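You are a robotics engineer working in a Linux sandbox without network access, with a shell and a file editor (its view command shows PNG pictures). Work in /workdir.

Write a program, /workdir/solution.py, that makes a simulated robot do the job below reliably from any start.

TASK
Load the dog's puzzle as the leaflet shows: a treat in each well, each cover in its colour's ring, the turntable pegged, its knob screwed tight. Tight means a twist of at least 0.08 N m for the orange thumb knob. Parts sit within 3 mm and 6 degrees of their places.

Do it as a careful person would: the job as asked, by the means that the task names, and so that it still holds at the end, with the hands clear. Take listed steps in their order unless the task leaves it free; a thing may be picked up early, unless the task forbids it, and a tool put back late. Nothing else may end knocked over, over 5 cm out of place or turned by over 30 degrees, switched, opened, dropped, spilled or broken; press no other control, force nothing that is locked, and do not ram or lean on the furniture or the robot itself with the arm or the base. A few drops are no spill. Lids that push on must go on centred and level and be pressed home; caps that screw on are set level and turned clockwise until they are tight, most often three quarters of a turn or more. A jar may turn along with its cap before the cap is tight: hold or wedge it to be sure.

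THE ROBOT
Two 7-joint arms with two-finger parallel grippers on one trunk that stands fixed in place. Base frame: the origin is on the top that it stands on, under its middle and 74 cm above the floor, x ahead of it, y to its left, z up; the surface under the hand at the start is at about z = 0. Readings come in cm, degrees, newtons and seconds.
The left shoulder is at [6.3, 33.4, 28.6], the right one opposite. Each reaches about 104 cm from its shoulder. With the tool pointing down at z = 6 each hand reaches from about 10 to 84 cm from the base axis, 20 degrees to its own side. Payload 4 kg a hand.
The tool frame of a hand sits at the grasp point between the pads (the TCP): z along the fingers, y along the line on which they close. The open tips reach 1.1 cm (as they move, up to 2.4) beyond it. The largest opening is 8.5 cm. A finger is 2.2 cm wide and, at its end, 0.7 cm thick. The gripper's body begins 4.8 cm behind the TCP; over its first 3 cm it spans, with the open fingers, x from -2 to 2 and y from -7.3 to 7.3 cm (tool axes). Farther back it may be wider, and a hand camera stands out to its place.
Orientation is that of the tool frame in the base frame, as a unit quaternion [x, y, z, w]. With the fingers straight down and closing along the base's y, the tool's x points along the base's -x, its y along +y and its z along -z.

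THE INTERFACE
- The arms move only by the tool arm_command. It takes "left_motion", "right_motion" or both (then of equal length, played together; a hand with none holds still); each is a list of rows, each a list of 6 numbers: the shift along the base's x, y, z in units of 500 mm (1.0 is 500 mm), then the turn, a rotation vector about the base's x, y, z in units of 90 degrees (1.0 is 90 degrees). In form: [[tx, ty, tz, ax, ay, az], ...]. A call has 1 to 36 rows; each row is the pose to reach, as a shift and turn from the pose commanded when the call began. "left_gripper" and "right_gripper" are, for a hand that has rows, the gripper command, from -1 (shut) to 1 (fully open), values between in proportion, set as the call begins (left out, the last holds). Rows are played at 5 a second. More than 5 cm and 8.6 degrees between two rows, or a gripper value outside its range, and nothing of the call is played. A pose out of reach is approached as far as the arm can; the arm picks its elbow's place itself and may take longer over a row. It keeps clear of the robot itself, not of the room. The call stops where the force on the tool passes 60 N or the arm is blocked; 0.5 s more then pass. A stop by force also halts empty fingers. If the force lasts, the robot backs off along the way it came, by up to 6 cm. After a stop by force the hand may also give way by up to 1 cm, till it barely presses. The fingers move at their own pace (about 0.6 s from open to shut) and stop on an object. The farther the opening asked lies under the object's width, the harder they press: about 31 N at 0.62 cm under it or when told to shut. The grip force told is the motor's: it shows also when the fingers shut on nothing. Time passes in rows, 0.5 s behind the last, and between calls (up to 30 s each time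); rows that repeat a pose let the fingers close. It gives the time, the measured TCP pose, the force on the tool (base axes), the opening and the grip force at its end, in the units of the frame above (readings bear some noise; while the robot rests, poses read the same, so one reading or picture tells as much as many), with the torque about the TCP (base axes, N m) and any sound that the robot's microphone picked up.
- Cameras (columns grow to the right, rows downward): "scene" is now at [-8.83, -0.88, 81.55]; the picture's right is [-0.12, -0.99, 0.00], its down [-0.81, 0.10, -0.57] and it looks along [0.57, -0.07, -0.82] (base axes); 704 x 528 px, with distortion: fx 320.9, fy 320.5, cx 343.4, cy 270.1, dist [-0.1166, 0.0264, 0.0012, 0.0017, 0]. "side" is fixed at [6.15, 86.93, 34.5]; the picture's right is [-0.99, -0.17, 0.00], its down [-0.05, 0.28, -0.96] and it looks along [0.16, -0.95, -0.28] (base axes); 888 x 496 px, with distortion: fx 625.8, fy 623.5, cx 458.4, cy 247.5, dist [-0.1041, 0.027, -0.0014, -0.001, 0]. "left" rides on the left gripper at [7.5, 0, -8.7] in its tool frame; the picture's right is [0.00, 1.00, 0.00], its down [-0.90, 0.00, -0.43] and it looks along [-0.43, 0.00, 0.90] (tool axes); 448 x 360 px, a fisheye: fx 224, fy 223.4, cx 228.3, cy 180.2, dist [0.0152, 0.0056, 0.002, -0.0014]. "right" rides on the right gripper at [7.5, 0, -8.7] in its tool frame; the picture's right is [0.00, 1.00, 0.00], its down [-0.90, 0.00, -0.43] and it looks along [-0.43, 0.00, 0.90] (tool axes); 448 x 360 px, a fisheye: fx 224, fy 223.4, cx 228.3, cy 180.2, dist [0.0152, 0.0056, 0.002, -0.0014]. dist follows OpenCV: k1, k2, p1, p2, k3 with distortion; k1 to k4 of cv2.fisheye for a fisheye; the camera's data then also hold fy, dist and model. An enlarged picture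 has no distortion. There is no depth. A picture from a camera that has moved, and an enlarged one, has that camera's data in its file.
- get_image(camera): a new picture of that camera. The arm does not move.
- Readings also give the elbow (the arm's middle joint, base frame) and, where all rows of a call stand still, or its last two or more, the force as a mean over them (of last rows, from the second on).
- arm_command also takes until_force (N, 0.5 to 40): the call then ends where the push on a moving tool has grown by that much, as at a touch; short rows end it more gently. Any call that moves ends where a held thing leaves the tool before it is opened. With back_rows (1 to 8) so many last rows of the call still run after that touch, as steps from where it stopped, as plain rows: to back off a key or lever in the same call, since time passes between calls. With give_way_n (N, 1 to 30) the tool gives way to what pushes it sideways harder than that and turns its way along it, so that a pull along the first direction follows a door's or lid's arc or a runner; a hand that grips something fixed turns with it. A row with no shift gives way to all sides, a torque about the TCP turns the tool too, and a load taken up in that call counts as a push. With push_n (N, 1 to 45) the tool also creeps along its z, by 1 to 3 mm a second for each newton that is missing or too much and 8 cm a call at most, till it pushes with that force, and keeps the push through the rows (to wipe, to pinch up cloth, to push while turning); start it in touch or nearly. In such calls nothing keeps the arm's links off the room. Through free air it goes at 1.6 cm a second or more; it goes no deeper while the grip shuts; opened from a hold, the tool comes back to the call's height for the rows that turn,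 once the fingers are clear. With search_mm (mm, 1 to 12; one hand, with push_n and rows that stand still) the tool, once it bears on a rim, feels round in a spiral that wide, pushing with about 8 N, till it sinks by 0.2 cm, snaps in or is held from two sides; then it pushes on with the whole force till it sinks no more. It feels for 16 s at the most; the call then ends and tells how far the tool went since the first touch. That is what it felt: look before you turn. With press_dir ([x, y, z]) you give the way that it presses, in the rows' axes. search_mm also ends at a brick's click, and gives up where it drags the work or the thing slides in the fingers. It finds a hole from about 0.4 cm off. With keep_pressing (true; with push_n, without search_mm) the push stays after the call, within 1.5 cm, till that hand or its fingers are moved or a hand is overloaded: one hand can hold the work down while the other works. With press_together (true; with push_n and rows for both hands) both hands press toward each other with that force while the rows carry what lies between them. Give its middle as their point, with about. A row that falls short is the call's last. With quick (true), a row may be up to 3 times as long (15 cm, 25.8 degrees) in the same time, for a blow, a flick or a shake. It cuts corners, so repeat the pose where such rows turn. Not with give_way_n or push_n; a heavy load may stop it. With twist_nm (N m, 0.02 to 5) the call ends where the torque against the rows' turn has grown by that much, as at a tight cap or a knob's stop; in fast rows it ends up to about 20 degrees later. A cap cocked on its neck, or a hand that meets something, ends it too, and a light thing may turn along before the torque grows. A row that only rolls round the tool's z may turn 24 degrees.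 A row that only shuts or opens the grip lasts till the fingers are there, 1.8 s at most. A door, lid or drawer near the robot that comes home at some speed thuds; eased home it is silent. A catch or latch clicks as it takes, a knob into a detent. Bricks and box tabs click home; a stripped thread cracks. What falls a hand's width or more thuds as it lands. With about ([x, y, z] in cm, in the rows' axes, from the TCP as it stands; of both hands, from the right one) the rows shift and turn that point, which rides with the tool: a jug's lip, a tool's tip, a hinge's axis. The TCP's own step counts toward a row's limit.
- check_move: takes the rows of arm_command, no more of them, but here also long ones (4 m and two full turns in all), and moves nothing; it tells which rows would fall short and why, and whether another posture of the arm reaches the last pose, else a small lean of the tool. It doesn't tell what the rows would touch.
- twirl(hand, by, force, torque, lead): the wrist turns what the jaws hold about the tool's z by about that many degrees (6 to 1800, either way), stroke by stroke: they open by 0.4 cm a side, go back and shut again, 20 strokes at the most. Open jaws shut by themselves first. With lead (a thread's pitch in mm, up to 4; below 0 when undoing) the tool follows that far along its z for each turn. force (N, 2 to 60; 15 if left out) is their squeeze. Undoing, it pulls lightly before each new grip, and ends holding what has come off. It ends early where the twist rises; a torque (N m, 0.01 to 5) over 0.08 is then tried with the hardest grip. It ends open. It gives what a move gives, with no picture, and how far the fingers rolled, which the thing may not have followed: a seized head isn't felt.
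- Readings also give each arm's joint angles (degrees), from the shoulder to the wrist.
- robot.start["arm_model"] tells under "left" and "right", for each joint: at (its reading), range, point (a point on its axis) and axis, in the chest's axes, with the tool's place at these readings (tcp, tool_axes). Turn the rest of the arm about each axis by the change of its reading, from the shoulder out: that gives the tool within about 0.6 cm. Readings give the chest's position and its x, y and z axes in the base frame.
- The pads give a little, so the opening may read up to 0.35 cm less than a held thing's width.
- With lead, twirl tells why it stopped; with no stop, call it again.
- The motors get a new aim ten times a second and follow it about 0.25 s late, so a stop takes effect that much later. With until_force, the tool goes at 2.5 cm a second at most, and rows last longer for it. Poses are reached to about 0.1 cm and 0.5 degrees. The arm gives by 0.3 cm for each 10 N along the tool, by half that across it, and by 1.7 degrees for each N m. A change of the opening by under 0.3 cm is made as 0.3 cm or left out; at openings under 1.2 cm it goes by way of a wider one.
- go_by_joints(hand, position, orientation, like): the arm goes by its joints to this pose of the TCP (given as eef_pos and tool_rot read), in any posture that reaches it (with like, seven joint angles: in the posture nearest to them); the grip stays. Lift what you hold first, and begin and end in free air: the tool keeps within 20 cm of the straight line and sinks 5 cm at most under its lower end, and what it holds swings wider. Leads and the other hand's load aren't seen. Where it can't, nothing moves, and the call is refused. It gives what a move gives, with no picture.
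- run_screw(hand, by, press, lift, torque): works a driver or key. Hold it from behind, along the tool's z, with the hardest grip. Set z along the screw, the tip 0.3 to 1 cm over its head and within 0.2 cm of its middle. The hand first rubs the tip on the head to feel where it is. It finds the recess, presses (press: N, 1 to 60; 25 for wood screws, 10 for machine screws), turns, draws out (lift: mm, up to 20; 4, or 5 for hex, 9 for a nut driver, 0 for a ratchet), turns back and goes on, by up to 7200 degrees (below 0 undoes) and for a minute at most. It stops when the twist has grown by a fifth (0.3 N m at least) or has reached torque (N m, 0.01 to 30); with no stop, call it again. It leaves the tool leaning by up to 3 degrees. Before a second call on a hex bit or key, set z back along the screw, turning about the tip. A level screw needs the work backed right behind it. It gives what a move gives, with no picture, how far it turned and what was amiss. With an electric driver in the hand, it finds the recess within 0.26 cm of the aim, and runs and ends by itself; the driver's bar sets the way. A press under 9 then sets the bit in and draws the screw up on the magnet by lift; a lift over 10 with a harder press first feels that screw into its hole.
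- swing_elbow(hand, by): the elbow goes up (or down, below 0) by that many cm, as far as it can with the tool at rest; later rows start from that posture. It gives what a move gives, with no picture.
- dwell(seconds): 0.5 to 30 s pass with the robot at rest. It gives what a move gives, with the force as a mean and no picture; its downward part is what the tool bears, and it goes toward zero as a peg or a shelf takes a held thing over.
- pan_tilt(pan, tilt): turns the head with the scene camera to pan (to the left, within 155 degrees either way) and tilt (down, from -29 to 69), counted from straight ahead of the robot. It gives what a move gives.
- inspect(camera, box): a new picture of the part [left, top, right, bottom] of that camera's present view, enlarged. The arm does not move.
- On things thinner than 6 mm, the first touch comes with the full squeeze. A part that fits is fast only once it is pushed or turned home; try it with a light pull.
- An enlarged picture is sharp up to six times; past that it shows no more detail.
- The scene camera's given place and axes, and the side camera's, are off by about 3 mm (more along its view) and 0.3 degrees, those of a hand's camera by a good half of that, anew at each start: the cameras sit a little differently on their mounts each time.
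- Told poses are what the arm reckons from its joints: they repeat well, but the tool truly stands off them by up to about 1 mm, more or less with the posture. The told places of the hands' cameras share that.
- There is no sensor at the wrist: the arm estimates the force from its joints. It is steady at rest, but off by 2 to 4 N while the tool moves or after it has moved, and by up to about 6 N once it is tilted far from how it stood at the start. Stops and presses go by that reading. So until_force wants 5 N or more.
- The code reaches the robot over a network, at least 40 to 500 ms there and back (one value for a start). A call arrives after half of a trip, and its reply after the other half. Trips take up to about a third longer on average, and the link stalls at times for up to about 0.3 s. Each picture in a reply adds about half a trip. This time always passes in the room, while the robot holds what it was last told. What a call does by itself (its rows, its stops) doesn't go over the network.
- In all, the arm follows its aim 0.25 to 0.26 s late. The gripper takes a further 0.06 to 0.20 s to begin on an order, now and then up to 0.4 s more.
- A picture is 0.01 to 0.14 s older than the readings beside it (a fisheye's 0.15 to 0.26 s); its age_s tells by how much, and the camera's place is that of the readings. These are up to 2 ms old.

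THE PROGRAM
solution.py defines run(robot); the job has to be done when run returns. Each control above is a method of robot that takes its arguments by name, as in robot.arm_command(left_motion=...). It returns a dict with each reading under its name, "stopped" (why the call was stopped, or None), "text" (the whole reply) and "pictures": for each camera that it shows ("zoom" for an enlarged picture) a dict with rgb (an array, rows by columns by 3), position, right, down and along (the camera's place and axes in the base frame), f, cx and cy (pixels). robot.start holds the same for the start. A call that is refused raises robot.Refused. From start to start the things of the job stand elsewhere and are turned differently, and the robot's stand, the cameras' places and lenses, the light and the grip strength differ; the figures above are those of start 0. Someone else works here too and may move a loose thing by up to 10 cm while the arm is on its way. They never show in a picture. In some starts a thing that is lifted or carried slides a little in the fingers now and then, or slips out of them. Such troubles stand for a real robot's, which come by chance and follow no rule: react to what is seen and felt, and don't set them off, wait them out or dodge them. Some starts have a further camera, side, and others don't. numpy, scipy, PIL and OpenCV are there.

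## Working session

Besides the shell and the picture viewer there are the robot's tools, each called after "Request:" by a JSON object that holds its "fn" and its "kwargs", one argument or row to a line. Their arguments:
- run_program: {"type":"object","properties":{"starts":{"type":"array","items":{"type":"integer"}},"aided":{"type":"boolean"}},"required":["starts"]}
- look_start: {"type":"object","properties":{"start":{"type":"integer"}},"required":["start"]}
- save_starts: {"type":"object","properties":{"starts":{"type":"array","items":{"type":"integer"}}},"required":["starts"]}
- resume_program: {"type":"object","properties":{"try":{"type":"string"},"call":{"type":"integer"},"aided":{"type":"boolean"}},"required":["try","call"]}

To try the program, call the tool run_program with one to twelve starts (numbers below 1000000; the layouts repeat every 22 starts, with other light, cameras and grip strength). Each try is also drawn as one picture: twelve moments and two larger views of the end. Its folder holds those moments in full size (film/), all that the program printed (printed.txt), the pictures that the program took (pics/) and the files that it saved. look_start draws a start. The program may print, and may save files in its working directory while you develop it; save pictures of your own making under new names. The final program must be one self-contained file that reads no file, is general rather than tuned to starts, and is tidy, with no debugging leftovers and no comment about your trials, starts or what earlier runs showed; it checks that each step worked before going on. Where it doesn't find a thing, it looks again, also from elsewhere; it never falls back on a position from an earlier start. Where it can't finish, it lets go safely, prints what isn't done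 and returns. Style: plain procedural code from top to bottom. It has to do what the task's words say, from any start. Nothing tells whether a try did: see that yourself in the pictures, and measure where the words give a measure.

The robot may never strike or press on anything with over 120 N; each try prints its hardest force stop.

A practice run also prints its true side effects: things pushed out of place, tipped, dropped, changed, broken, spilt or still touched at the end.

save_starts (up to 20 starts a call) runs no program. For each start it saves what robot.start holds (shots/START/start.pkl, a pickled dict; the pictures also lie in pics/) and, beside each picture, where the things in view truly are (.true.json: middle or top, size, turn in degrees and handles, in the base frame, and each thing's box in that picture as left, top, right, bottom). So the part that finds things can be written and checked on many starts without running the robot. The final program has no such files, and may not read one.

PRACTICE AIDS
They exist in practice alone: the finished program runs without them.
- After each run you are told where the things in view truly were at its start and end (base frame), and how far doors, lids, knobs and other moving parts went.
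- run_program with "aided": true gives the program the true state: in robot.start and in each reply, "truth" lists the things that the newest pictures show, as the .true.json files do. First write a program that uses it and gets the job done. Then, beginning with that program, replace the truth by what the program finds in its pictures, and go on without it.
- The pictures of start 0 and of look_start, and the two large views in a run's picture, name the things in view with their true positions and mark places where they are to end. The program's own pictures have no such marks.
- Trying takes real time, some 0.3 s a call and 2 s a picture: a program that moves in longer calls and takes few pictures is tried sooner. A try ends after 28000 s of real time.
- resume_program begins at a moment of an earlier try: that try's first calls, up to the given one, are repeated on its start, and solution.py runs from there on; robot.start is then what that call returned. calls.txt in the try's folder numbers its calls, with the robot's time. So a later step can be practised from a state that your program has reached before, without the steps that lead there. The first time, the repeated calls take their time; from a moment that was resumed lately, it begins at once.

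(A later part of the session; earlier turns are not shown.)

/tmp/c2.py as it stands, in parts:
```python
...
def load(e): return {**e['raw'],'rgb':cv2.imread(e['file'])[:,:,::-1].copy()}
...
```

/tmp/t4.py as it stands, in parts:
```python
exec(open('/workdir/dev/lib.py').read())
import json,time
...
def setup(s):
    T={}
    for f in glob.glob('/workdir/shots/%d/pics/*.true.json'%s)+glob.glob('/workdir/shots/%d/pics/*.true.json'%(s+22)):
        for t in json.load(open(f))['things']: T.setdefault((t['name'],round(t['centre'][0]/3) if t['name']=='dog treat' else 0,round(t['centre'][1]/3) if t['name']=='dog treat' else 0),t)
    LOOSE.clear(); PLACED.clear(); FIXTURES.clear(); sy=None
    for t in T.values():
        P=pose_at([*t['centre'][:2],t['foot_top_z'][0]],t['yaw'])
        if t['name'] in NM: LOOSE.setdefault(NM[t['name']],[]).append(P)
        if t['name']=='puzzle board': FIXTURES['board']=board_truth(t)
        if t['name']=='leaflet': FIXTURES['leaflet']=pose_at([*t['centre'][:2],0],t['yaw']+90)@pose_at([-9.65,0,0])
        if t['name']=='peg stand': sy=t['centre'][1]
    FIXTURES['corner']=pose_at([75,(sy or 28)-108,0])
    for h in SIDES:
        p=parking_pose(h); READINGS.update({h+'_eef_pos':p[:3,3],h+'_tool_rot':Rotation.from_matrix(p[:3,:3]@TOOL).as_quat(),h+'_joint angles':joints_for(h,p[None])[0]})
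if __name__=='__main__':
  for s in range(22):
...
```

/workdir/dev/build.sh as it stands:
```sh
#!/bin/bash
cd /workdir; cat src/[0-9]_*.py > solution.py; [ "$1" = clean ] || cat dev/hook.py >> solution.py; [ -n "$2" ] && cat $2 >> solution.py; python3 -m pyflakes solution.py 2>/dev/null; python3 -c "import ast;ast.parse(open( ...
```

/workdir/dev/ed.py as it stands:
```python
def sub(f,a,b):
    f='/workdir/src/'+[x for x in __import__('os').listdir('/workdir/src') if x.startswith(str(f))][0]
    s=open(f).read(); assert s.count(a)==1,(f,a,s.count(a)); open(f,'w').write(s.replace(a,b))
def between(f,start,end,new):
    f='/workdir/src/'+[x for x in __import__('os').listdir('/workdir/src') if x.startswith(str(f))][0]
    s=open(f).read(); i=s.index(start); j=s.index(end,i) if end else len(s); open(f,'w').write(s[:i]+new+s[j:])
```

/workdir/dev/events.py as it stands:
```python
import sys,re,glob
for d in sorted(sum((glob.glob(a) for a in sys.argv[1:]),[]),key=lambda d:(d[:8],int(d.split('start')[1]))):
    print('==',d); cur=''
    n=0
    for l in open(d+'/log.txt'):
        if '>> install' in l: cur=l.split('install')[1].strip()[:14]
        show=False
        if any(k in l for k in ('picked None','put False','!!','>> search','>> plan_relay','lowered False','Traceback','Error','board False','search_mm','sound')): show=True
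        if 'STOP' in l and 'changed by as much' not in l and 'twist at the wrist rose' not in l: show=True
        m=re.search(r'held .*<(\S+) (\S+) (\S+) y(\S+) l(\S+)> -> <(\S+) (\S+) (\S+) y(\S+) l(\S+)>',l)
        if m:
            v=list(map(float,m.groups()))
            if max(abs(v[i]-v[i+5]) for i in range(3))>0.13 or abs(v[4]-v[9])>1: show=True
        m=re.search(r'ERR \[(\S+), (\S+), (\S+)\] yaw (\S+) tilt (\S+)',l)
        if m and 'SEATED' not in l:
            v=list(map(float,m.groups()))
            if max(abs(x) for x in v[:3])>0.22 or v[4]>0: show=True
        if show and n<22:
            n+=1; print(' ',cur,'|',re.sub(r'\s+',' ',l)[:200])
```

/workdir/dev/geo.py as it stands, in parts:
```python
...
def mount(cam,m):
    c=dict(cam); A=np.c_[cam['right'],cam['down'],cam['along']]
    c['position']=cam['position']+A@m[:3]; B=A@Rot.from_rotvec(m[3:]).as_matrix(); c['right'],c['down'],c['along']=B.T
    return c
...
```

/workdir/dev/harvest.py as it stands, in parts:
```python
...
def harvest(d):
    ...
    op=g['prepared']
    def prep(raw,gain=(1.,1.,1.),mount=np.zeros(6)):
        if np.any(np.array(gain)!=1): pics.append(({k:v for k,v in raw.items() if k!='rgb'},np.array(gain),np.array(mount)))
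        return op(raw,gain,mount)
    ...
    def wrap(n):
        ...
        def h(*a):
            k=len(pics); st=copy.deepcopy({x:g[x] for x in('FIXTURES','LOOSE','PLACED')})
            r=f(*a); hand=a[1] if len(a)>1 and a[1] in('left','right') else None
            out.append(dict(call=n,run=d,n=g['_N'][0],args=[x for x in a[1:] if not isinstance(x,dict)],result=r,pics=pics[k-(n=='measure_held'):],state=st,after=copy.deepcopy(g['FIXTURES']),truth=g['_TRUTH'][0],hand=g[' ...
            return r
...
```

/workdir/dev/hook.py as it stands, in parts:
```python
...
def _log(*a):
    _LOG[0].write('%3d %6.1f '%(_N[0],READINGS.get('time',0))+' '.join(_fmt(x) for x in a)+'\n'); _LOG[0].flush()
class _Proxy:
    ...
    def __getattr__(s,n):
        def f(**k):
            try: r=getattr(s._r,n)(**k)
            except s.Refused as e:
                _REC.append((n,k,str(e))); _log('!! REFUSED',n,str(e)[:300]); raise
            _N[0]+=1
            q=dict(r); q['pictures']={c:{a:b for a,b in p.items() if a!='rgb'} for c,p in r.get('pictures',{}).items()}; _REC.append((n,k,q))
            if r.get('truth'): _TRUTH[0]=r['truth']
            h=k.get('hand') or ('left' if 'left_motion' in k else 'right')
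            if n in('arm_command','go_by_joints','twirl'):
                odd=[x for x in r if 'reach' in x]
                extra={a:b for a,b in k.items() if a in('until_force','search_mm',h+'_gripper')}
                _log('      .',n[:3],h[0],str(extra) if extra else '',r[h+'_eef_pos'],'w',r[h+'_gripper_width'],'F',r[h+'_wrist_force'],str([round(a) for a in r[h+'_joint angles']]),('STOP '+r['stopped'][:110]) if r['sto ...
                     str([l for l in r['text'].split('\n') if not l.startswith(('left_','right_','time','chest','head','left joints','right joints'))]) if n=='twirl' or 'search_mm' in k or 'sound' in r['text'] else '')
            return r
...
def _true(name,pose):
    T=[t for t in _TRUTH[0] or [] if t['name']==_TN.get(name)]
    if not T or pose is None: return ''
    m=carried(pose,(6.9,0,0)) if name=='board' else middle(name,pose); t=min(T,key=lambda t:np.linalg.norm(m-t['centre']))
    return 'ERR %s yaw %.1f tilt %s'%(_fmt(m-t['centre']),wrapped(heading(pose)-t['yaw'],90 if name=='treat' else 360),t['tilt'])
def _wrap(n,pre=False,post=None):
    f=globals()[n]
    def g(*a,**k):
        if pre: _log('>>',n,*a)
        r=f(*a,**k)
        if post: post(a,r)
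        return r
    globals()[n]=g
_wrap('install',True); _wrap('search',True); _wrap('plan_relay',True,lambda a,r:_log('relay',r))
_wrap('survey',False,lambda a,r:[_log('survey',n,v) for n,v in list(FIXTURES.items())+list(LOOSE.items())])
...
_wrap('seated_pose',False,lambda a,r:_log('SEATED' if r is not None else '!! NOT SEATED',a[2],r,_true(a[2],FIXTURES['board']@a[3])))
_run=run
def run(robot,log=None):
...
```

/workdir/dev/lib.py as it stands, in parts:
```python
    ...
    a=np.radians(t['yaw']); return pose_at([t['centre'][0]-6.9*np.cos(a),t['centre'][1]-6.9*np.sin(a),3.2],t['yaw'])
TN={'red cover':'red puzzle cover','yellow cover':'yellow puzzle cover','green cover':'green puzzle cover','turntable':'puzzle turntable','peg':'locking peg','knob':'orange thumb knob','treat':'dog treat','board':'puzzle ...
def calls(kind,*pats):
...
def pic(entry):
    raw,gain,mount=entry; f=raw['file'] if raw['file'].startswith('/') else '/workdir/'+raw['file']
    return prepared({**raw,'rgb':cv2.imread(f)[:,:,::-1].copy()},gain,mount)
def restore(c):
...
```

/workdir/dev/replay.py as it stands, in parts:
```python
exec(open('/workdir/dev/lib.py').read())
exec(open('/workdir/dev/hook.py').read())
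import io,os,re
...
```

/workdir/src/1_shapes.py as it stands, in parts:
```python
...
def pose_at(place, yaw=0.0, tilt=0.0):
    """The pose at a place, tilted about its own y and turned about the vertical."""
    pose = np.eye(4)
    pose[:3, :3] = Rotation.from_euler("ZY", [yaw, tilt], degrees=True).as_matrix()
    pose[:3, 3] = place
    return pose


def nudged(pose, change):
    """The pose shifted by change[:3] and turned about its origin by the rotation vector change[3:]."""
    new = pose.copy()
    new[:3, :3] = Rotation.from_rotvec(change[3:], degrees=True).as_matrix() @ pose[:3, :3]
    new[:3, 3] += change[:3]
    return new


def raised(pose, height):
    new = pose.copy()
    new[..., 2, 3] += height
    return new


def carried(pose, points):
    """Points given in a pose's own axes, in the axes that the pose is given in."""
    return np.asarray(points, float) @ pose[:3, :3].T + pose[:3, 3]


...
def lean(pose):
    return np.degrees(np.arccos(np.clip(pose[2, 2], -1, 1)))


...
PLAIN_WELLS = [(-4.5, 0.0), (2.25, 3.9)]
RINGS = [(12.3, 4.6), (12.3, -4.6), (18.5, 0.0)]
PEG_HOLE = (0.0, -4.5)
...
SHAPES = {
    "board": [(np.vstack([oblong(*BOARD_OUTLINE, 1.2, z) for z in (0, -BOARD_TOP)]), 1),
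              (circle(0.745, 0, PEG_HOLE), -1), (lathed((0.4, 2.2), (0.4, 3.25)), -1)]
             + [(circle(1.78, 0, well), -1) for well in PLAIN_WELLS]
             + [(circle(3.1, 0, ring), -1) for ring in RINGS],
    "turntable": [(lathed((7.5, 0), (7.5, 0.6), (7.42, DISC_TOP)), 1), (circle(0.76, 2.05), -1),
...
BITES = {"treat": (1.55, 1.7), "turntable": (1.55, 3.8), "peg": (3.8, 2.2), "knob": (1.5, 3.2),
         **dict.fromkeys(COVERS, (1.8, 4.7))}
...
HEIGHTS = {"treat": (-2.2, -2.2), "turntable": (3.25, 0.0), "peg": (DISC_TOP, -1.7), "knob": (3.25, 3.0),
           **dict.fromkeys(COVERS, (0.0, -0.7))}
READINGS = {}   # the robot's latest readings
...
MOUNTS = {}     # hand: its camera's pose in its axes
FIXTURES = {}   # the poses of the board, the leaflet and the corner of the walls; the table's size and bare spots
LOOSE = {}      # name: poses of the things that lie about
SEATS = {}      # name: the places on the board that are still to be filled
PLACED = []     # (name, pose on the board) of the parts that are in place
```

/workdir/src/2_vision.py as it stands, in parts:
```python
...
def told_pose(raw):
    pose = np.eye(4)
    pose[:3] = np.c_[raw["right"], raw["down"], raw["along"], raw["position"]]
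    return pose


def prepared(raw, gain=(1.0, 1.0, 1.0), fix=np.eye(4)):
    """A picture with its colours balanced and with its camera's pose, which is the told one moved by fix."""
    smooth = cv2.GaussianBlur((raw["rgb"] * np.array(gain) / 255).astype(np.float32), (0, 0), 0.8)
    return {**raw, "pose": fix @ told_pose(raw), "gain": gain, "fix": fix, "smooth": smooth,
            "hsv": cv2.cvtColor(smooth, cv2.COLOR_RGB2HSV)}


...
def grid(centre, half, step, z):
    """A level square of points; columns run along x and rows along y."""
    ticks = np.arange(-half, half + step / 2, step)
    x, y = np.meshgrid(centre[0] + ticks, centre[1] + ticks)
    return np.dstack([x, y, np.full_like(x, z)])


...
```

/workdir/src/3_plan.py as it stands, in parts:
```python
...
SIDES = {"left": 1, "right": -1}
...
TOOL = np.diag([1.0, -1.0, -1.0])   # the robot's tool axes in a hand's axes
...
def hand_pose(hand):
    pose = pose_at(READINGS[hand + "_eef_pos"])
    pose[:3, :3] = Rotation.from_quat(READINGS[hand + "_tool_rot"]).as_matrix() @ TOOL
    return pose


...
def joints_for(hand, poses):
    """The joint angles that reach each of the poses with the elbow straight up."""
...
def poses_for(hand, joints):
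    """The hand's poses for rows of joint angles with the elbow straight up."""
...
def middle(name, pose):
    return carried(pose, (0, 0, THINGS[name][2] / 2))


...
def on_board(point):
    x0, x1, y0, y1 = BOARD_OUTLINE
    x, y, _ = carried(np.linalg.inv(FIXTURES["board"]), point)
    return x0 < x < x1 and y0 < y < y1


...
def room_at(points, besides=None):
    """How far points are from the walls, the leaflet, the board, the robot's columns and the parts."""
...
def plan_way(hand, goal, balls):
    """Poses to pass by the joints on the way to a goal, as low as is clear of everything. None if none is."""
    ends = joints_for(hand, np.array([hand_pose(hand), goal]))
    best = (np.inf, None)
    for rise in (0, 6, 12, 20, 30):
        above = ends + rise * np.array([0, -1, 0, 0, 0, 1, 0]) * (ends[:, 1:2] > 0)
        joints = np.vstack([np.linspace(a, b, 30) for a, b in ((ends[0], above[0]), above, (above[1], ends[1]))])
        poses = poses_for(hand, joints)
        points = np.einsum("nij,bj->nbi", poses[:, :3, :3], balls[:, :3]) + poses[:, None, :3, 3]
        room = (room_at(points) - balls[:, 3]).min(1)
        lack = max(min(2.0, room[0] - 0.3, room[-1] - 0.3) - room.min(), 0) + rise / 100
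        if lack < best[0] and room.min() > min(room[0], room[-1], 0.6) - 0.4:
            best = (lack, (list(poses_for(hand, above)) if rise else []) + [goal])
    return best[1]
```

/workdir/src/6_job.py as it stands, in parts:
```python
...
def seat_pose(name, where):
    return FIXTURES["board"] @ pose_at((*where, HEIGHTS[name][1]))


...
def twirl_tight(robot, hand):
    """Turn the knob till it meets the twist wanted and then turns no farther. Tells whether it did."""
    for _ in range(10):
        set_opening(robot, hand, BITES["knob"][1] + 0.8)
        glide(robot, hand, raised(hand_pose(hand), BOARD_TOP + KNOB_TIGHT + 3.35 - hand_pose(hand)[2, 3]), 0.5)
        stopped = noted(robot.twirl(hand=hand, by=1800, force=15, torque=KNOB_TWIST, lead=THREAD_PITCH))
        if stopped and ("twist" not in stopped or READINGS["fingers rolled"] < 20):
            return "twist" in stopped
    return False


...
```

```bash
cd /workdir && python3 - <<'EOF'
s=open('dev/hook.py').read()
i=s.index("_wrap('install',True)"); j=s.index("_run=run")
s=s[:i]+'''_wrap('install',True); _wrap('search',True); _wrap('plan_step',False,lambda a,r:_log('plan',a[0],a[1],'->',r))
_wrap('survey',False,lambda a,r:[_log('survey',n,v,*([_true(n,p) for p in v] if n in LOOSE else [])) for n,v in list(FIXTURES.items())+list(LOOSE.items()) if n!='bare'])
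_wrap('calibrate',False,lambda a,r:_log('mount',a[1],MOUNTS[a[1]][:3,3]))
_wrap('approach',False,lambda a,r:_log('approached',r)); _wrap('set_down',True)
_wrap('go',False,lambda a,r:r or _log('!! GO FAILED',a[1],a[2]))
_wrap('pick',True,lambda a,r:_log('picked',r)); _wrap('put',False,lambda a,r:_log('put',r)); _wrap('lower',True,lambda a,r:_log('lowered',r,'dz',hand_pose(a[1])[2,3]-a[4][2,3],'dxy',(hand_pose(a[1])@a[3]-a[4]@a[3])[:2,3]))
_wrap('sight',False,lambda a,r:_log('sight',a[2],r,_true(a[2],r)))
_wrap('fit',False,lambda a,r:_log('   fit',a[1],len(a[0]),r[0],'share',r[1]))
_wrap('measure_held',False,lambda a,r:_log('held',a[3],a[4],'->',r,_true(a[3],hand_pose(a[1])@r)))
_wrap('measure_board',False,lambda a,r:_log('board',r,FIXTURES['board'],_true('board',FIXTURES['board'])))
_wrap('twirl_tight',False,lambda a,r:_log('tight',r))
_wrap('seated_pose',False,lambda a,r:_log('SEATED' if r is not None else '!! NOT SEATED',a[2],r,_true(a[2],seat_pose(a[2],a[3]))))
'''+s[j:]
s=s.replace("if a in('until_force','search_mm',h+'_gripper')","if a in('until_force','search_mm','push_n',h+'_gripper')")
open('dev/hook.py','w').write(s)
s=open('dev/harvest.py').read()
s=s.replace("def prep(raw,gain=(1.,1.,1.),mount=np.zeros(6))","def prep(raw,gain=(1.,1.,1.),mount=np.eye(4))").replace("('FIXTURES','LOOSE','PLACED')","('FIXTURES','LOOSE','PLACED','SEATS')").replace("st=copy.deepcopy({x:g[x] for x in","st=copy.deepcopy({x:({k:v for k,v in g[x].items() if k!='bare'} if x=='FIXTURES' else g[x]) for x in").replace("after=copy.deepcopy(g['FIXTURES'])","after=copy.deepcopy(g['FIXTURES'].get('board'))")
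open('dev/harvest.py','w').write(s)
s=open('dev/lib.py').read()
s=s.replace("    return prepared({**raw,'rgb':cv2.imread(f)[:,:,::-1].copy()},gain,mount)","    if mount.shape==(6,): mount=told_pose(raw)@nudged(np.eye(4),mount)@np.linalg.inv(told_pose(raw))\n    return prepared({**raw,'rgb':cv2.imread(f)[:,:,::-1].copy()},gain,mount)")
open('dev/lib.py','w').write(s)
s=open('dev/events.py').read()
s=s.replace("'>> plan_relay'","'>> set_down','approached None','tight False'")
open('dev/events.py','w').write(s)
EOF
cat > dev/kin.py <<'EOF'
# offline kinematic run of the whole job with perfect senses
exec(open('/tmp/t4.py').read().split("if __name__")[0])
import copy
class Fake:
    class Refused(Exception): pass
    def __init__(s,st):
        s.start=st; s.P={h:None for h in SIDES}; s.w={h:8.5 for h in SIDES}; s.t=0; s.held={}; s.minroom=9; s.notes=[]
        READINGS.update(st)
        for h in SIDES: s.P[h]=hand_pose(h)
    def rep(s,stop=None,**k):
        r={'stopped':stop,'time':s.t,**k}
        for h in SIDES:
            p=s.P[h]; r.update({h+'_eef_pos':p[:3,3].copy(),h+'_tool_rot':Rotation.from_matrix(p[:3,:3]@TOOL).as_quat(),h+'_joint angles':joints_for(h,p[None])[0],h+'_gripper_width':s.w[h]})
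        return r
    def arm_command(s,about=None,push_n=None,**k):
        h='left' if 'left_motion' in k else 'right'; rows=np.array(k[h+'_motion']); s.t+=len(rows)/5+.5
        assert len(rows)<=36
        d=np.diff(np.vstack([np.zeros(6),rows]),axis=0); assert (np.linalg.norm(d[:,:3],axis=1)*50<5.01).all() and (np.linalg.norm(d[:,3:],axis=1)*90<8.61).all(),rows
        p0=s.P[h]
        for row in rows:
            s.P[h]=nudged(p0,row*[50,50,50,90,90,90]); q=joints_for(h,s.P[h][None])[0]
            if abs(q[6])>172 or abs(q[5])>118 or q[3]>146 or q[3]<5: s.notes.append('limit %s %s'%(h,np.round(q))); break
        if h+'_gripper' in k:
            w=(k[h+'_gripper']+1)*4.25
            if w==0:
                pt=carried(s.P[h],(0,0,-1.6)); n,i=min(((n,i) for n in WORLD for i in range(len(WORLD[n]))),key=lambda e:np.linalg.norm(middle(e[0],WORLD[e[0]][e[1]])-pt))
                s.held[h]=(n,np.linalg.inv(s.P[h])@WORLD[n].pop(i)); w=BITES[n][1]
            elif h in s.held:
                n,rel=s.held.pop(h); p=s.P[h]@rel
                if not on_board(p[:3,3]): p=raised(p,-min(carried(p,b)[:,2].min() for b,_ in SHAPES[n]))
                WORLD[n].append(p)
            s.w[h]=w
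        return s.rep()
    def go_by_joints(s,hand,position,orientation,like):
        p=pose_at(position); p[:3,:3]=Rotation.from_quat(orientation).as_matrix()@TOOL
        q0=joints_for(hand,s.P[hand][None])[0]; s.t+=np.abs(q0-like).max()/18+1; s.P[hand]=p; return s.rep()
    def twirl(s,hand,**k): s.t+=90; return s.rep('twist',**{'fingers rolled':5})
def survey(robot):
    FIXTURES.update(FIX0); LOOSE.clear(); LOOSE.update({n:[p for p in v if not on_board(p[:3,3]) or p[2,3]>3.1 and n not in[x for x,_ in PLACED]] for n,v in WORLD.items()}); LOOSE['stand']=STAND
    if not SEATS: SEATS.update({'turntable':[(0,0)],'peg':[PEG_HOLE],'knob':[(0,0)],'green cover':[RINGS[2]],'yellow cover':[RINGS[1]],'red cover':[RINGS[0]],'treat':PLAIN_WELLS+RINGS})
def look(robot,c): return {}
def enlarged(*a): return {}
def measure_board(v): return True
def measure_held(robot,hand,wide,name,held): return robot.held[hand][1]
def fit(p,n,pose,*a): return pose,1.0,np.eye(4)
def sight(robot,hand,name,near):
    p=min(WORLD[name],key=lambda p:np.linalg.norm(middle(name,p)-middle(name,near))).copy()
    LOOSE[name]=[p]+[q for q in LOOSE[name] if q is not near and np.linalg.norm(q[:3,3]-p[:3,3])>1]; return p
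def seated_pose(robot,hand,name,where):
    g=seat_pose(name,where)
    for i,p in enumerate(WORLD[name]):
        if np.hypot(*(p-g)[:2,3])<(.9 if name=='treat' else .1) and lean(p)<20: WORLD[name].pop(i); return pose_at((*where,2.2 if name=='knob' else HEIGHTS[name][1]))
    robot.notes.append('unseated '+name)
_go=go
def go(robot,hand,goal,*a):
    r=_go(robot,hand,goal,*a)
    if not r: robot.notes.append('GO %s %s->%s'%(hand,hand_pose(hand)[:3,3].round(),goal[:3,3].round()))
    return r
_ps=plan_step
def plan_step(name,pose,goal,failed):
    h,g,spot=r=_ps(name,pose,goal,failed); OUT.append(name[:2]+':'+('none' if h is None else '%s%.0f'%(h[0].upper(),lean(g)))+('>' if spot is not None else '')); return r
def trial(s,change=None):
    global WORLD,FIX0,STAND,OUT
    setup(s); STAND=LOOSE.pop('stand',[]); WORLD=copy.deepcopy(LOOSE); FIX0=dict(FIXTURES); OUT=[]
    pts=grid((35,0),45,1,0).reshape(-1,3); pts=pts[(pts[:,0]>0)&(pts[:,0]<70)]; FIX0['bare']=pts,np.full(len(pts),9.); FIX0['table']=(80,160)
    if change: change()
    st=pickle.load(open('/workdir/shots/%d/start.pkl'%s,'rb')); r=Fake(st); MOUNTS.clear(); t0=time.time()
    import io,contextlib; b=io.StringIO()
    global calibrate
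    with contextlib.redirect_stdout(b): run(r)
    print(s,b.getvalue().strip()[:60] if 'Done' not in b.getvalue() else 'ok','t%.0f'%r.t,'cpu%.0f'%(time.time()-t0),' '.join(OUT),r.notes[:6],'' if all(map(is_parked,SIDES)) else 'NOT PARKED',flush=True)
_cal=calibrate
def calibrate(robot,hand): MOUNTS[hand]=np.eye(4); _cal(robot,hand)
if __name__=='__main__':
    for s in (map(int,sys.argv[1:]) if sys.argv[1:] else range(22)): trial(s)
EOF
cp /tmp/t4.py dev/layouts.py; sed -i 's#/tmp/t4.py#/workdir/dev/layouts.py#' dev/kin.py
(python3 dev/kin.py 0 1 2 3 4 5 6 7 8 9 10 > /tmp/k1.txt 2>&1 &) ; python3 dev/kin.py 11 12 13 14 15 16 17 18 19 20 21 > /tmp/k2.txt 2>&1; sleep 15; cat /tmp/k1.txt /tmp/k2.txt
```

```text
0 ok t471 cpu2 tr:R8 tr:R8 tr:R8 tr:R16 tr:R16 tu:R0 pe:R0 kn:L0 gr:L0 ye:L0 re:R8 ['limit left [ 41.  58.   0.   0.   0. 122. 139.]'] 
1 ok t474 cpu2 tr:R0 tr:R8 tr:R8 tr:R8 tr:R8 tu:L8 pe:L0 kn:L0 gr:R16 ye:L8 re:R8 [] 
2 ok t429 cpu3 tr:R0 tr:R8 tr:L0 tr:L8 tr:L0 tu:L8 pe:L16 kn:R0 gr:R0 ye:R0 re:R0 ['limit left [  1.   9.   0.  89.   0.  82. 178.]'] 
3 ok t457 cpu2 tr:L0 tr:L0 tr:L8 tr:L0 tr:L0 tu:R8 pe:R0 kn:R0 gr:R0 ye:R0 re:L24 ['limit right [  -3.   17.    0.   85.   -0.   78. -177.]'] 
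4 ok t460 cpu2 tr:L0 tr:L8 tr:L0 tr:L0 tr:L8 tu:R0 pe:L0 kn:L0 gr:R0 ye:R0 re:R0 [] 
5 ok t484 cpu3 tr:L0 tr:L0 tr:L8 tr:L0 tr:L16 tu:R8 pe:L0 kn:L0 gr:R0 ye:L0 re:R0 [] 
6 ok t473 cpu2 tr:R8 tr:R8 tr:R8 tr:R16 tr:R16 tu:R0 pe:R0 kn:L0 gr:R8 ye:L0 re:R0 [] 
7 ok t469 cpu3 tr:R8 tr:L0 tr:L0 tr:L8 tr:L8 tu:R0 pe:L0 kn:L0 gr:R0 ye:L0 re:L0 [] 
8 ok t467 cpu3 tr:R8 tr:L0 tr:L0 tr:L16 tr:L0 tu:R0 pe:L8 kn:L0 gr:L0 ye:L16 re:L0 ['limit right [  7.  13.   0.  87.   0.  79. 173.]'] 
9 ok t489 cpu2 tr:L0 tr:L8 tr:L8 tr:L0 tr:R32 tu:R0 pe:R16 kn:R0 gr:L0 ye:L0 re:R0 ['limit left [ 38.  61.   0.   0.   0. 119. 142.]'] 
10 ok t476 cpu2 tr:R8 tr:R8 tr:R8 tr:L8 tr:R16 tu:R0 pe:L0 kn:L0 gr:R8 ye:L0 re:R32 ['limit left [ 40.  58.   0.   0.   0. 122. 140.]'] 
11 ok t438 cpu2 tr:R0 tr:R0 tr:R8 tr:R0 tr:R8 tu:L8 pe:L0 kn:L0 gr:R0 ye:R0 re:R0 ['limit left [  5.  11.   0.  88.   0.  80. 176.]'] 
12 ok t470 cpu2 tr:L0 tr:L8 tr:L8 tr:L0 tr:L8 tu:R0 pe:L0 kn:L0 gr:L0 ye:L0 re:R0 [] 
13 ok t457 cpu2 tr:R8 tr:R8 tr:R8 tr:R16 tr:R16 tu:R0 pe:R0 kn:R0 gr:R32 ye:L0 re:R0 [] 
14 ok t481 cpu2 tr:L8 tr:R8 tr:R8 tr:L8 tr:L16 tu:R0 pe:R0 kn:R0 gr:L0 ye:L0 re:R0 [] 
15 ok t475 cpu2 tr:L0 tr:L0 tr:L8 tr:L0 tr:L8 tu:R0 pe:L0 kn:L0 gr:R0 ye:R0 re:R0 [] 
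16 ok t459 cpu2 tr:R0 tr:R8 tr:L0 tr:L0 tr:L0 tu:R0 pe:L16 kn:L0 gr:R32 ye:L0 re:L0 [] 
17 ok t488 cpu2 tr:L0 tr:L0 tr:L8 tr:L0 tr:L16 tu:R8 pe:L0 kn:L0 gr:R0 ye:L0 re:R0 [] 
18 ok t458 cpu2 tr:R0 tr:R0 tr:R8 tr:R8 tr:R8 tu:R16 tu:L24 pe:R24 kn:L0 gr:R0 ye:R8 re:R0 ['limit left [  -1.    8.    0.   93.    0.   79. -179.]', 'GO right [13. 13. 14.]->[22. 42. 13.]'] 
19 ok t466 cpu2 tr:R8 tr:R8 tr:L0 tr:L0 tr:L0 tu:R0 pe:L16 kn:L0 gr:L0 ye:L0 re:R0 [] 
20 ok t464 cpu2 tr:L0 tr:L0 tr:L8 tr:L0 tr:L8 tu:L8 pe:L0 kn:L0 gr:R0 ye:L0 re:R0 [] 
21 ok t457 cpu2 tr:L16 tr:R8 tr:R0 tr:R8 tr:R8 tu:L16 pe:L0 kn:L0 gr:R0 ye:R16 re:R0 ['limit left [ 41.  59.   0.   2.   0. 119. 139.]'] 
```

```bash
cd /workdir && cat > /tmp/d.py <<'EOF'
exec(open('/workdir/dev/kin.py').read().split("if __name__=='__main__':\n    for s")[0])
_pw=plan_way
def plan_way(hand,goal,balls):
    r=_pw(hand,goal,balls)
    if r is None:
        ends=joints_for(hand,np.array([hand_pose(hand),goal])); print(ends)
        for rise in (0,6,12,20,30):
            above = ends + rise * np.array([0, -1, 0, 0, 0, 1, 0]) * (ends[:, 1:2] > 0)
            joints = np.vstack([np.linspace(a, b, 30) for a, b in ((ends[0], above[0]), above, (above[1], ends[1]))])
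            poses = poses_for(hand, joints)
            points = np.einsum("nij,bj->nbi", poses[:, :3, :3], balls[:, :3]) + poses[:, None, :3, 3]
            R=(room_at(points) - balls[:, 3]); room=R.min(1); i=room.argmin(); print(rise,room[[0,-1]],room.min(),i,points[i,R[i].argmin()],balls[R[i].argmin()])
    return r
trial(18)
EOF
python3 /tmp/d.py
```

```text
18 ok t458 cpu2 tr:R0 tr:R0 tr:R8 tr:R8 tr:R8 tu:R16 tu:L24 pe:R24 kn:L0 gr:R0 ye:R8 re:R0 ['limit left [  -1.    8.    0.   93.    0.   79. -179.]', 'GO right [13. 13. 14.]->[22. 42. 13.]'] 
```

```bash
cd /workdir && sed -i 's/print(ends)/print(ends,file=sys.stderr)/; s/balls\[R\[i\].argmin()\])/balls[R[i].argmin()],file=sys.stderr)/' /tmp/d.py && python3 /tmp/d.py
```

```text
18 ok t458 cpu2 tr:R0 tr:R0 tr:R8 tr:R8 tr:R8 tu:R16 tu:L24 pe:R24 kn:L0 gr:R0 ye:R8 re:R0 ['limit left [  -1.    8.    0.   93.    0.   79. -179.]', 'GO right [13. 13. 14.]->[22. 42. 13.]'] [[82.18 37.01  0.   88.01  1.53 62.87  9.03]
 [76.92 63.2   0.   36.01 -3.05 65.06 10.99]]
0 [3.49 4.25] -2.871558730244417 42 [12.21 30.69 28.57] [ 4.2  4.2 15.5  3. ]
6 [3.49 4.25] -2.5236785801259742 44 [12.49 30.44 34.92] [ 4.2  4.2 15.5  3. ]
12 [3.49 4.25] -2.0452115602615413 47 [12.92 30.24 41.43] [ 4.2  4.2 15.5  3. ]
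20 [3.49 4.25] -1.152840601445849 52 [13.52 29.38 50.3 ] [ 4.2  4.2 15.5  3. ]
30 [3.49 4.25] -0.2955295691526878 66 [15.01 31.1  55.33] [ 4.2  4.2 15.5  3. ]
```

```bash
cd /workdir && cat > /tmp/e.py <<'EOF'
exec(open('/workdir/dev/ed.py').read())
sub(3,'''    for rise in (0, 6, 12, 20, 30):
        above = ends + rise * np.array([0, -1, 0, 0, 0, 1, 0]) * (ends[:, 1:2] > 0)
''','''    for rise, out in ((0, 0), (6, 0), (12, 0), (20, 0), (30, 0), (6, 12), (15, 12), (30, 12)):
        above = ends + np.array([-out, -rise, 0, 0, 0, rise, 0]) * (ends[:, 1:2] > 0)
''')
sub(3,'''- room.min(), 0) + rise / 100''','''- room.min(), 0) + (rise + out) / 100''')
EOF
python3 /tmp/e.py; python3 dev/kin.py 18 13; dev/build.sh
```

```text
18 ok t455 cpu2 tr:R0 tr:R0 tr:R8 tr:R8 tr:R8 tu:R16 pe:R24 kn:L0 gr:R0 ye:R8 re:R0 ['limit left [  -1.    8.    0.   93.    0.   79. -179.]'] 
13 ok t457 cpu2 tr:R8 tr:R8 tr:R8 tr:R16 tr:R16 tu:R0 pe:R0 kn:R0 gr:R32 ye:L0 re:R0 [] 
1292 solution.py
```

Request:
{"fn": "run_program", "kwargs": {
  "starts": [1,7,8,20],
  "aided": true
}}

```text
start 1: the program ran to its end; ended at 907 s after 443 calls; force stops 0; side effects: none; picture: runs/012_start1/film.png
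truly, at the start (base frame, cm): puzzle board middle [24.3, 20.3, 3.2], turned 97.0 degrees; dog treat middle [19.5, -3.1, 1.3], turned -58.0 degrees; dog treat middle [21.8, -7.8, 1.3], turned -78.0 degrees; dog treat middle [23.7, -12.7, 1.3], turned -46.0 degrees; dog treat middle [15.8, -7.5, 1.3], turned -71.0 degrees; dog treat middle [17.9, -12.5, 1.3], turned -52.0 degrees; red puzzle cover middle [28.0, -23.5, 1.9], turned -2.0 degrees; yellow puzzle cover middle [49.0, 45.7, 1.9], turned 82.0 degrees; green puzzle cover middle [27.4, -30.3, 1.9], turned 90.0 degrees; puzzle turntable middle [18.5, 53.7, 1.0], turned 117.0 degrees; locking peg middle [41.4, 50.9, 2.6], turned -88.0 degrees; orange thumb knob middle [46.2, 38.6, 0.9], turned -16.0 degrees; peg stand middle [37.0, 57.5, 1.5], turned -90.0 degrees; leaflet middle [52.3, 4.2, 13.3], turned -74.0 degrees; treat tray middle [19.3, -8.9, 0.4], turned -66.0 degrees
truly, at the end (base frame, cm): puzzle board middle [24.3, 20.3, 3.2], turned 97.0 degrees; dog treat middle [28.2, 26.4, 1.9], turned -82.0 degrees; dog treat middle [18.9, 25.1, 1.9], turned -82.0 degrees; dog treat middle [25.7, 9.0, 1.9], turned 10.0 degrees; dog treat middle [21.3, 15.4, 1.9], turned -84.0 degrees; dog treat middle [22.8, 31.9, 1.9], turned -80.0 degrees; red puzzle cover middle [19.1, 25.1, 4.4], turned 35.0 degrees; yellow puzzle cover middle [28.2, 26.3, 4.4], turned 44.0 degrees; green puzzle cover middle [22.8, 31.8, 4.4], turned 37.0 degrees; puzzle turntable middle [25.2, 13.5, 4.2], turned 98.0 degrees; locking peg middle [29.6, 14.1, 4.1], turned -162.0 degrees; orange thumb knob middle [25.2, 13.5, 6.3], turned -65.0 degrees
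Done: the puzzle is loaded.
sim 906.4 real 1250 calls 443

start 7: the program ran to its end; ended at 760 s after 490 calls; force stops 0; side effects: none; picture: runs/012_start7/film.png
truly, at the start (base frame, cm): puzzle board middle [25.3, 6.2, 3.2], turned -153.0 degrees; dog treat middle [26.3, -16.3, 1.3], turned -83.0 degrees; dog treat middle [26.4, -21.5, 1.3], turned -103.0 degrees; dog treat middle [26.0, -26.7, 1.3], turned -71.0 degrees; dog treat middle [21.0, -18.7, 1.3], turned -96.0 degrees; dog treat middle [20.8, -24.1, 1.3], turned -77.0 degrees; red puzzle cover middle [41.3, -13.2, 1.9], turned -79.0 degrees; yellow puzzle cover middle [42.5, 30.1, 1.9], turned 35.0 degrees; green puzzle cover middle [48.7, -8.4, 1.9], turned -82.0 degrees; puzzle turntable middle [28.4, 31.3, 1.0], turned -173.0 degrees; locking peg middle [63.1, 38.2, 2.6], turned 37.0 degrees; orange thumb knob middle [29.7, 43.9, 0.9], turned 107.0 degrees; leaflet middle [63.6, 4.7, 13.3], turned -92.0 degrees; treat tray middle [23.6, -21.4, 0.4], turned -91.0 degrees; peg stand middle [37.0, 47.5, 1.5], turned -90.0 degrees
truly, at the end (base frame, cm): puzzle board middle [25.3, 6.2, 3.2], turned -153.0 degrees; dog treat middle [15.1, 0.7, 1.9], turned -62.0 degrees; dog treat middle [18.3, 7.7, 1.9], turned -61.0 degrees; dog treat middle [35.3, 11.5, 1.9], turned 26.0 degrees; dog treat middle [31.2, 4.7, 1.9], turned -63.0 degrees; dog treat middle [22.6, -0.5, 1.9], turned -63.0 degrees; red puzzle cover middle [22.5, -0.4, 4.4], turned -96.0 degrees; yellow puzzle cover middle [18.3, 7.7, 4.4], turned -27.0 degrees; green puzzle cover middle [14.9, 0.8, 4.4], turned -85.0 degrees; puzzle turntable middle [31.3, 9.3, 4.2], turned -152.0 degrees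; locking peg middle [29.3, 13.3, 4.1], turned -11.0 degrees; orange thumb knob middle [31.3, 9.3, 6.3], turned 121.0 degrees
Done: the puzzle is loaded.
sim 760.0 real 1151 calls 490

start 8: the program ran to its end; ended at 785 s after 475 calls; force stops 0; side effects: none; picture: runs/012_start8/film.png
truly, at the start (base frame, cm): puzzle board middle [19.1, 3.3, 3.2], turned -107.0 degrees; dog treat middle [26.0, -21.0, 1.3], turned -65.0 degrees; dog treat middle [27.7, -25.9, 1.3], turned -85.0 degrees; dog treat middle [28.9, -31.0, 1.3], turned -53.0 degrees; dog treat middle [21.7, -24.9, 1.3], turned -78.0 degrees; dog treat middle [23.2, -30.1, 1.3], turned -59.0 degrees; red puzzle cover middle [47.3, -22.4, 1.9], turned 131.0 degrees; yellow puzzle cover middle [42.0, -3.6, 1.9], turned 23.0 degrees; green puzzle cover middle [42.8, -12.3, 1.9], turned 58.0 degrees; puzzle turntable middle [22.4, 35.6, 1.0], turned 150.0 degrees; locking peg middle [55.0, 30.7, 2.6], turned -100.0 degrees; orange thumb knob middle [49.5, 27.7, 0.9], turned -39.0 degrees; leaflet middle [63.5, 1.2, 13.3], turned -90.0 degrees; peg stand middle [37.0, 42.5, 1.5], turned -90.0 degrees; treat tray middle [25.0, -26.7, 0.4], turned -73.0 degrees
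truly, at the end (base frame, cm): puzzle board middle [19.2, 3.4, 3.2], turned -107.0 degrees; dog treat middle [15.9, -7.6, 1.9], turned -107.0 degrees; dog treat middle [22.0, -3.2, 1.9], turned -107.0 degrees; dog treat middle [22.6, 14.2, 1.9], turned -20.0 degrees; dog treat middle [24.3, 6.7, 1.9], turned -14.0 degrees; dog treat middle [13.3, -0.5, 1.9], turned -107.0 degrees; red puzzle cover middle [22.0, -3.2, 4.4], turned 114.0 degrees; yellow puzzle cover middle [13.2, -0.5, 4.4], turned 51.0 degrees; green puzzle cover middle [15.8, -7.7, 4.4], turned 40.0 degrees; puzzle turntable middle [21.2, 10.0, 4.2], turned -106.0 degrees; locking peg middle [16.9, 11.2, 4.1], turned -147.0 degrees; orange thumb knob middle [21.2, 9.9, 6.3], turned -69.0 degrees
Done: the puzzle is loaded.
sim 784.6 real 1185 calls 475

start 20: the program ran to its end; ended at 765 s after 490 calls; force stops 0; side effects: none; picture: runs/012_start20/film.png
truly, at the start (base frame, cm): puzzle board middle [27.1, 7.4, 3.2], turned 65.0 degrees; dog treat middle [22.2, -19.0, 1.3], turned -71.0 degrees; dog treat middle [23.4, -24.0, 1.3], turned -91.0 degrees; dog treat middle [24.0, -29.2, 1.3], turned -59.0 degrees; dog treat middle [17.6, -22.4, 1.3], turned -84.0 degrees; dog treat middle [18.5, -27.7, 1.3], turned -65.0 degrees; red puzzle cover middle [53.5, -19.8, 1.9], turned 159.0 degrees; yellow puzzle cover middle [47.3, 27.2, 1.9], turned 53.0 degrees; green puzzle cover middle [44.2, -31.5, 1.9], turned 150.0 degrees; puzzle turntable middle [32.6, 35.6, 1.0], turned 95.0 degrees; locking peg middle [52.2, 42.7, 2.6], turned -113.0 degrees; orange thumb knob middle [47.4, 6.1, 0.9], turned -31.0 degrees; leaflet middle [62.9, 6.5, 13.3], turned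 -90.0 degrees; treat tray middle [20.6, -24.5, 0.4], turned -79.0 degrees; peg stand middle [37.0, 47.5, 1.5], turned -90.0 degrees
truly, at the end (base frame, cm): puzzle board middle [27.1, 7.4, 3.2], turned 64.0 degrees; dog treat middle [33.6, 10.2, 1.9], turned -28.0 degrees; dog treat middle [21.6, 5.0, 1.9], turned -26.0 degrees; dog treat middle [22.2, -2.8, 1.9], turned -118.0 degrees; dog treat middle [25.5, 14.4, 1.9], turned -116.0 degrees; dog treat middle [32.1, 18.0, 1.9], turned -27.0 degrees; red puzzle cover middle [25.5, 14.4, 4.4], turned -153.0 degrees; yellow puzzle cover middle [33.6, 10.3, 4.4], turned 27.0 degrees; green puzzle cover middle [32.3, 17.9, 4.4], turned -145.0 degrees; puzzle turntable middle [24.1, 1.2, 4.2], turned 63.0 degrees; locking peg middle [28.2, -0.7, 4.1], turned 175.0 degrees; orange thumb knob middle [24.1, 1.3, 6.3], turned -41.0 degrees
Done: the puzzle is loaded.
sim 764.6 real 1183 calls 490
```

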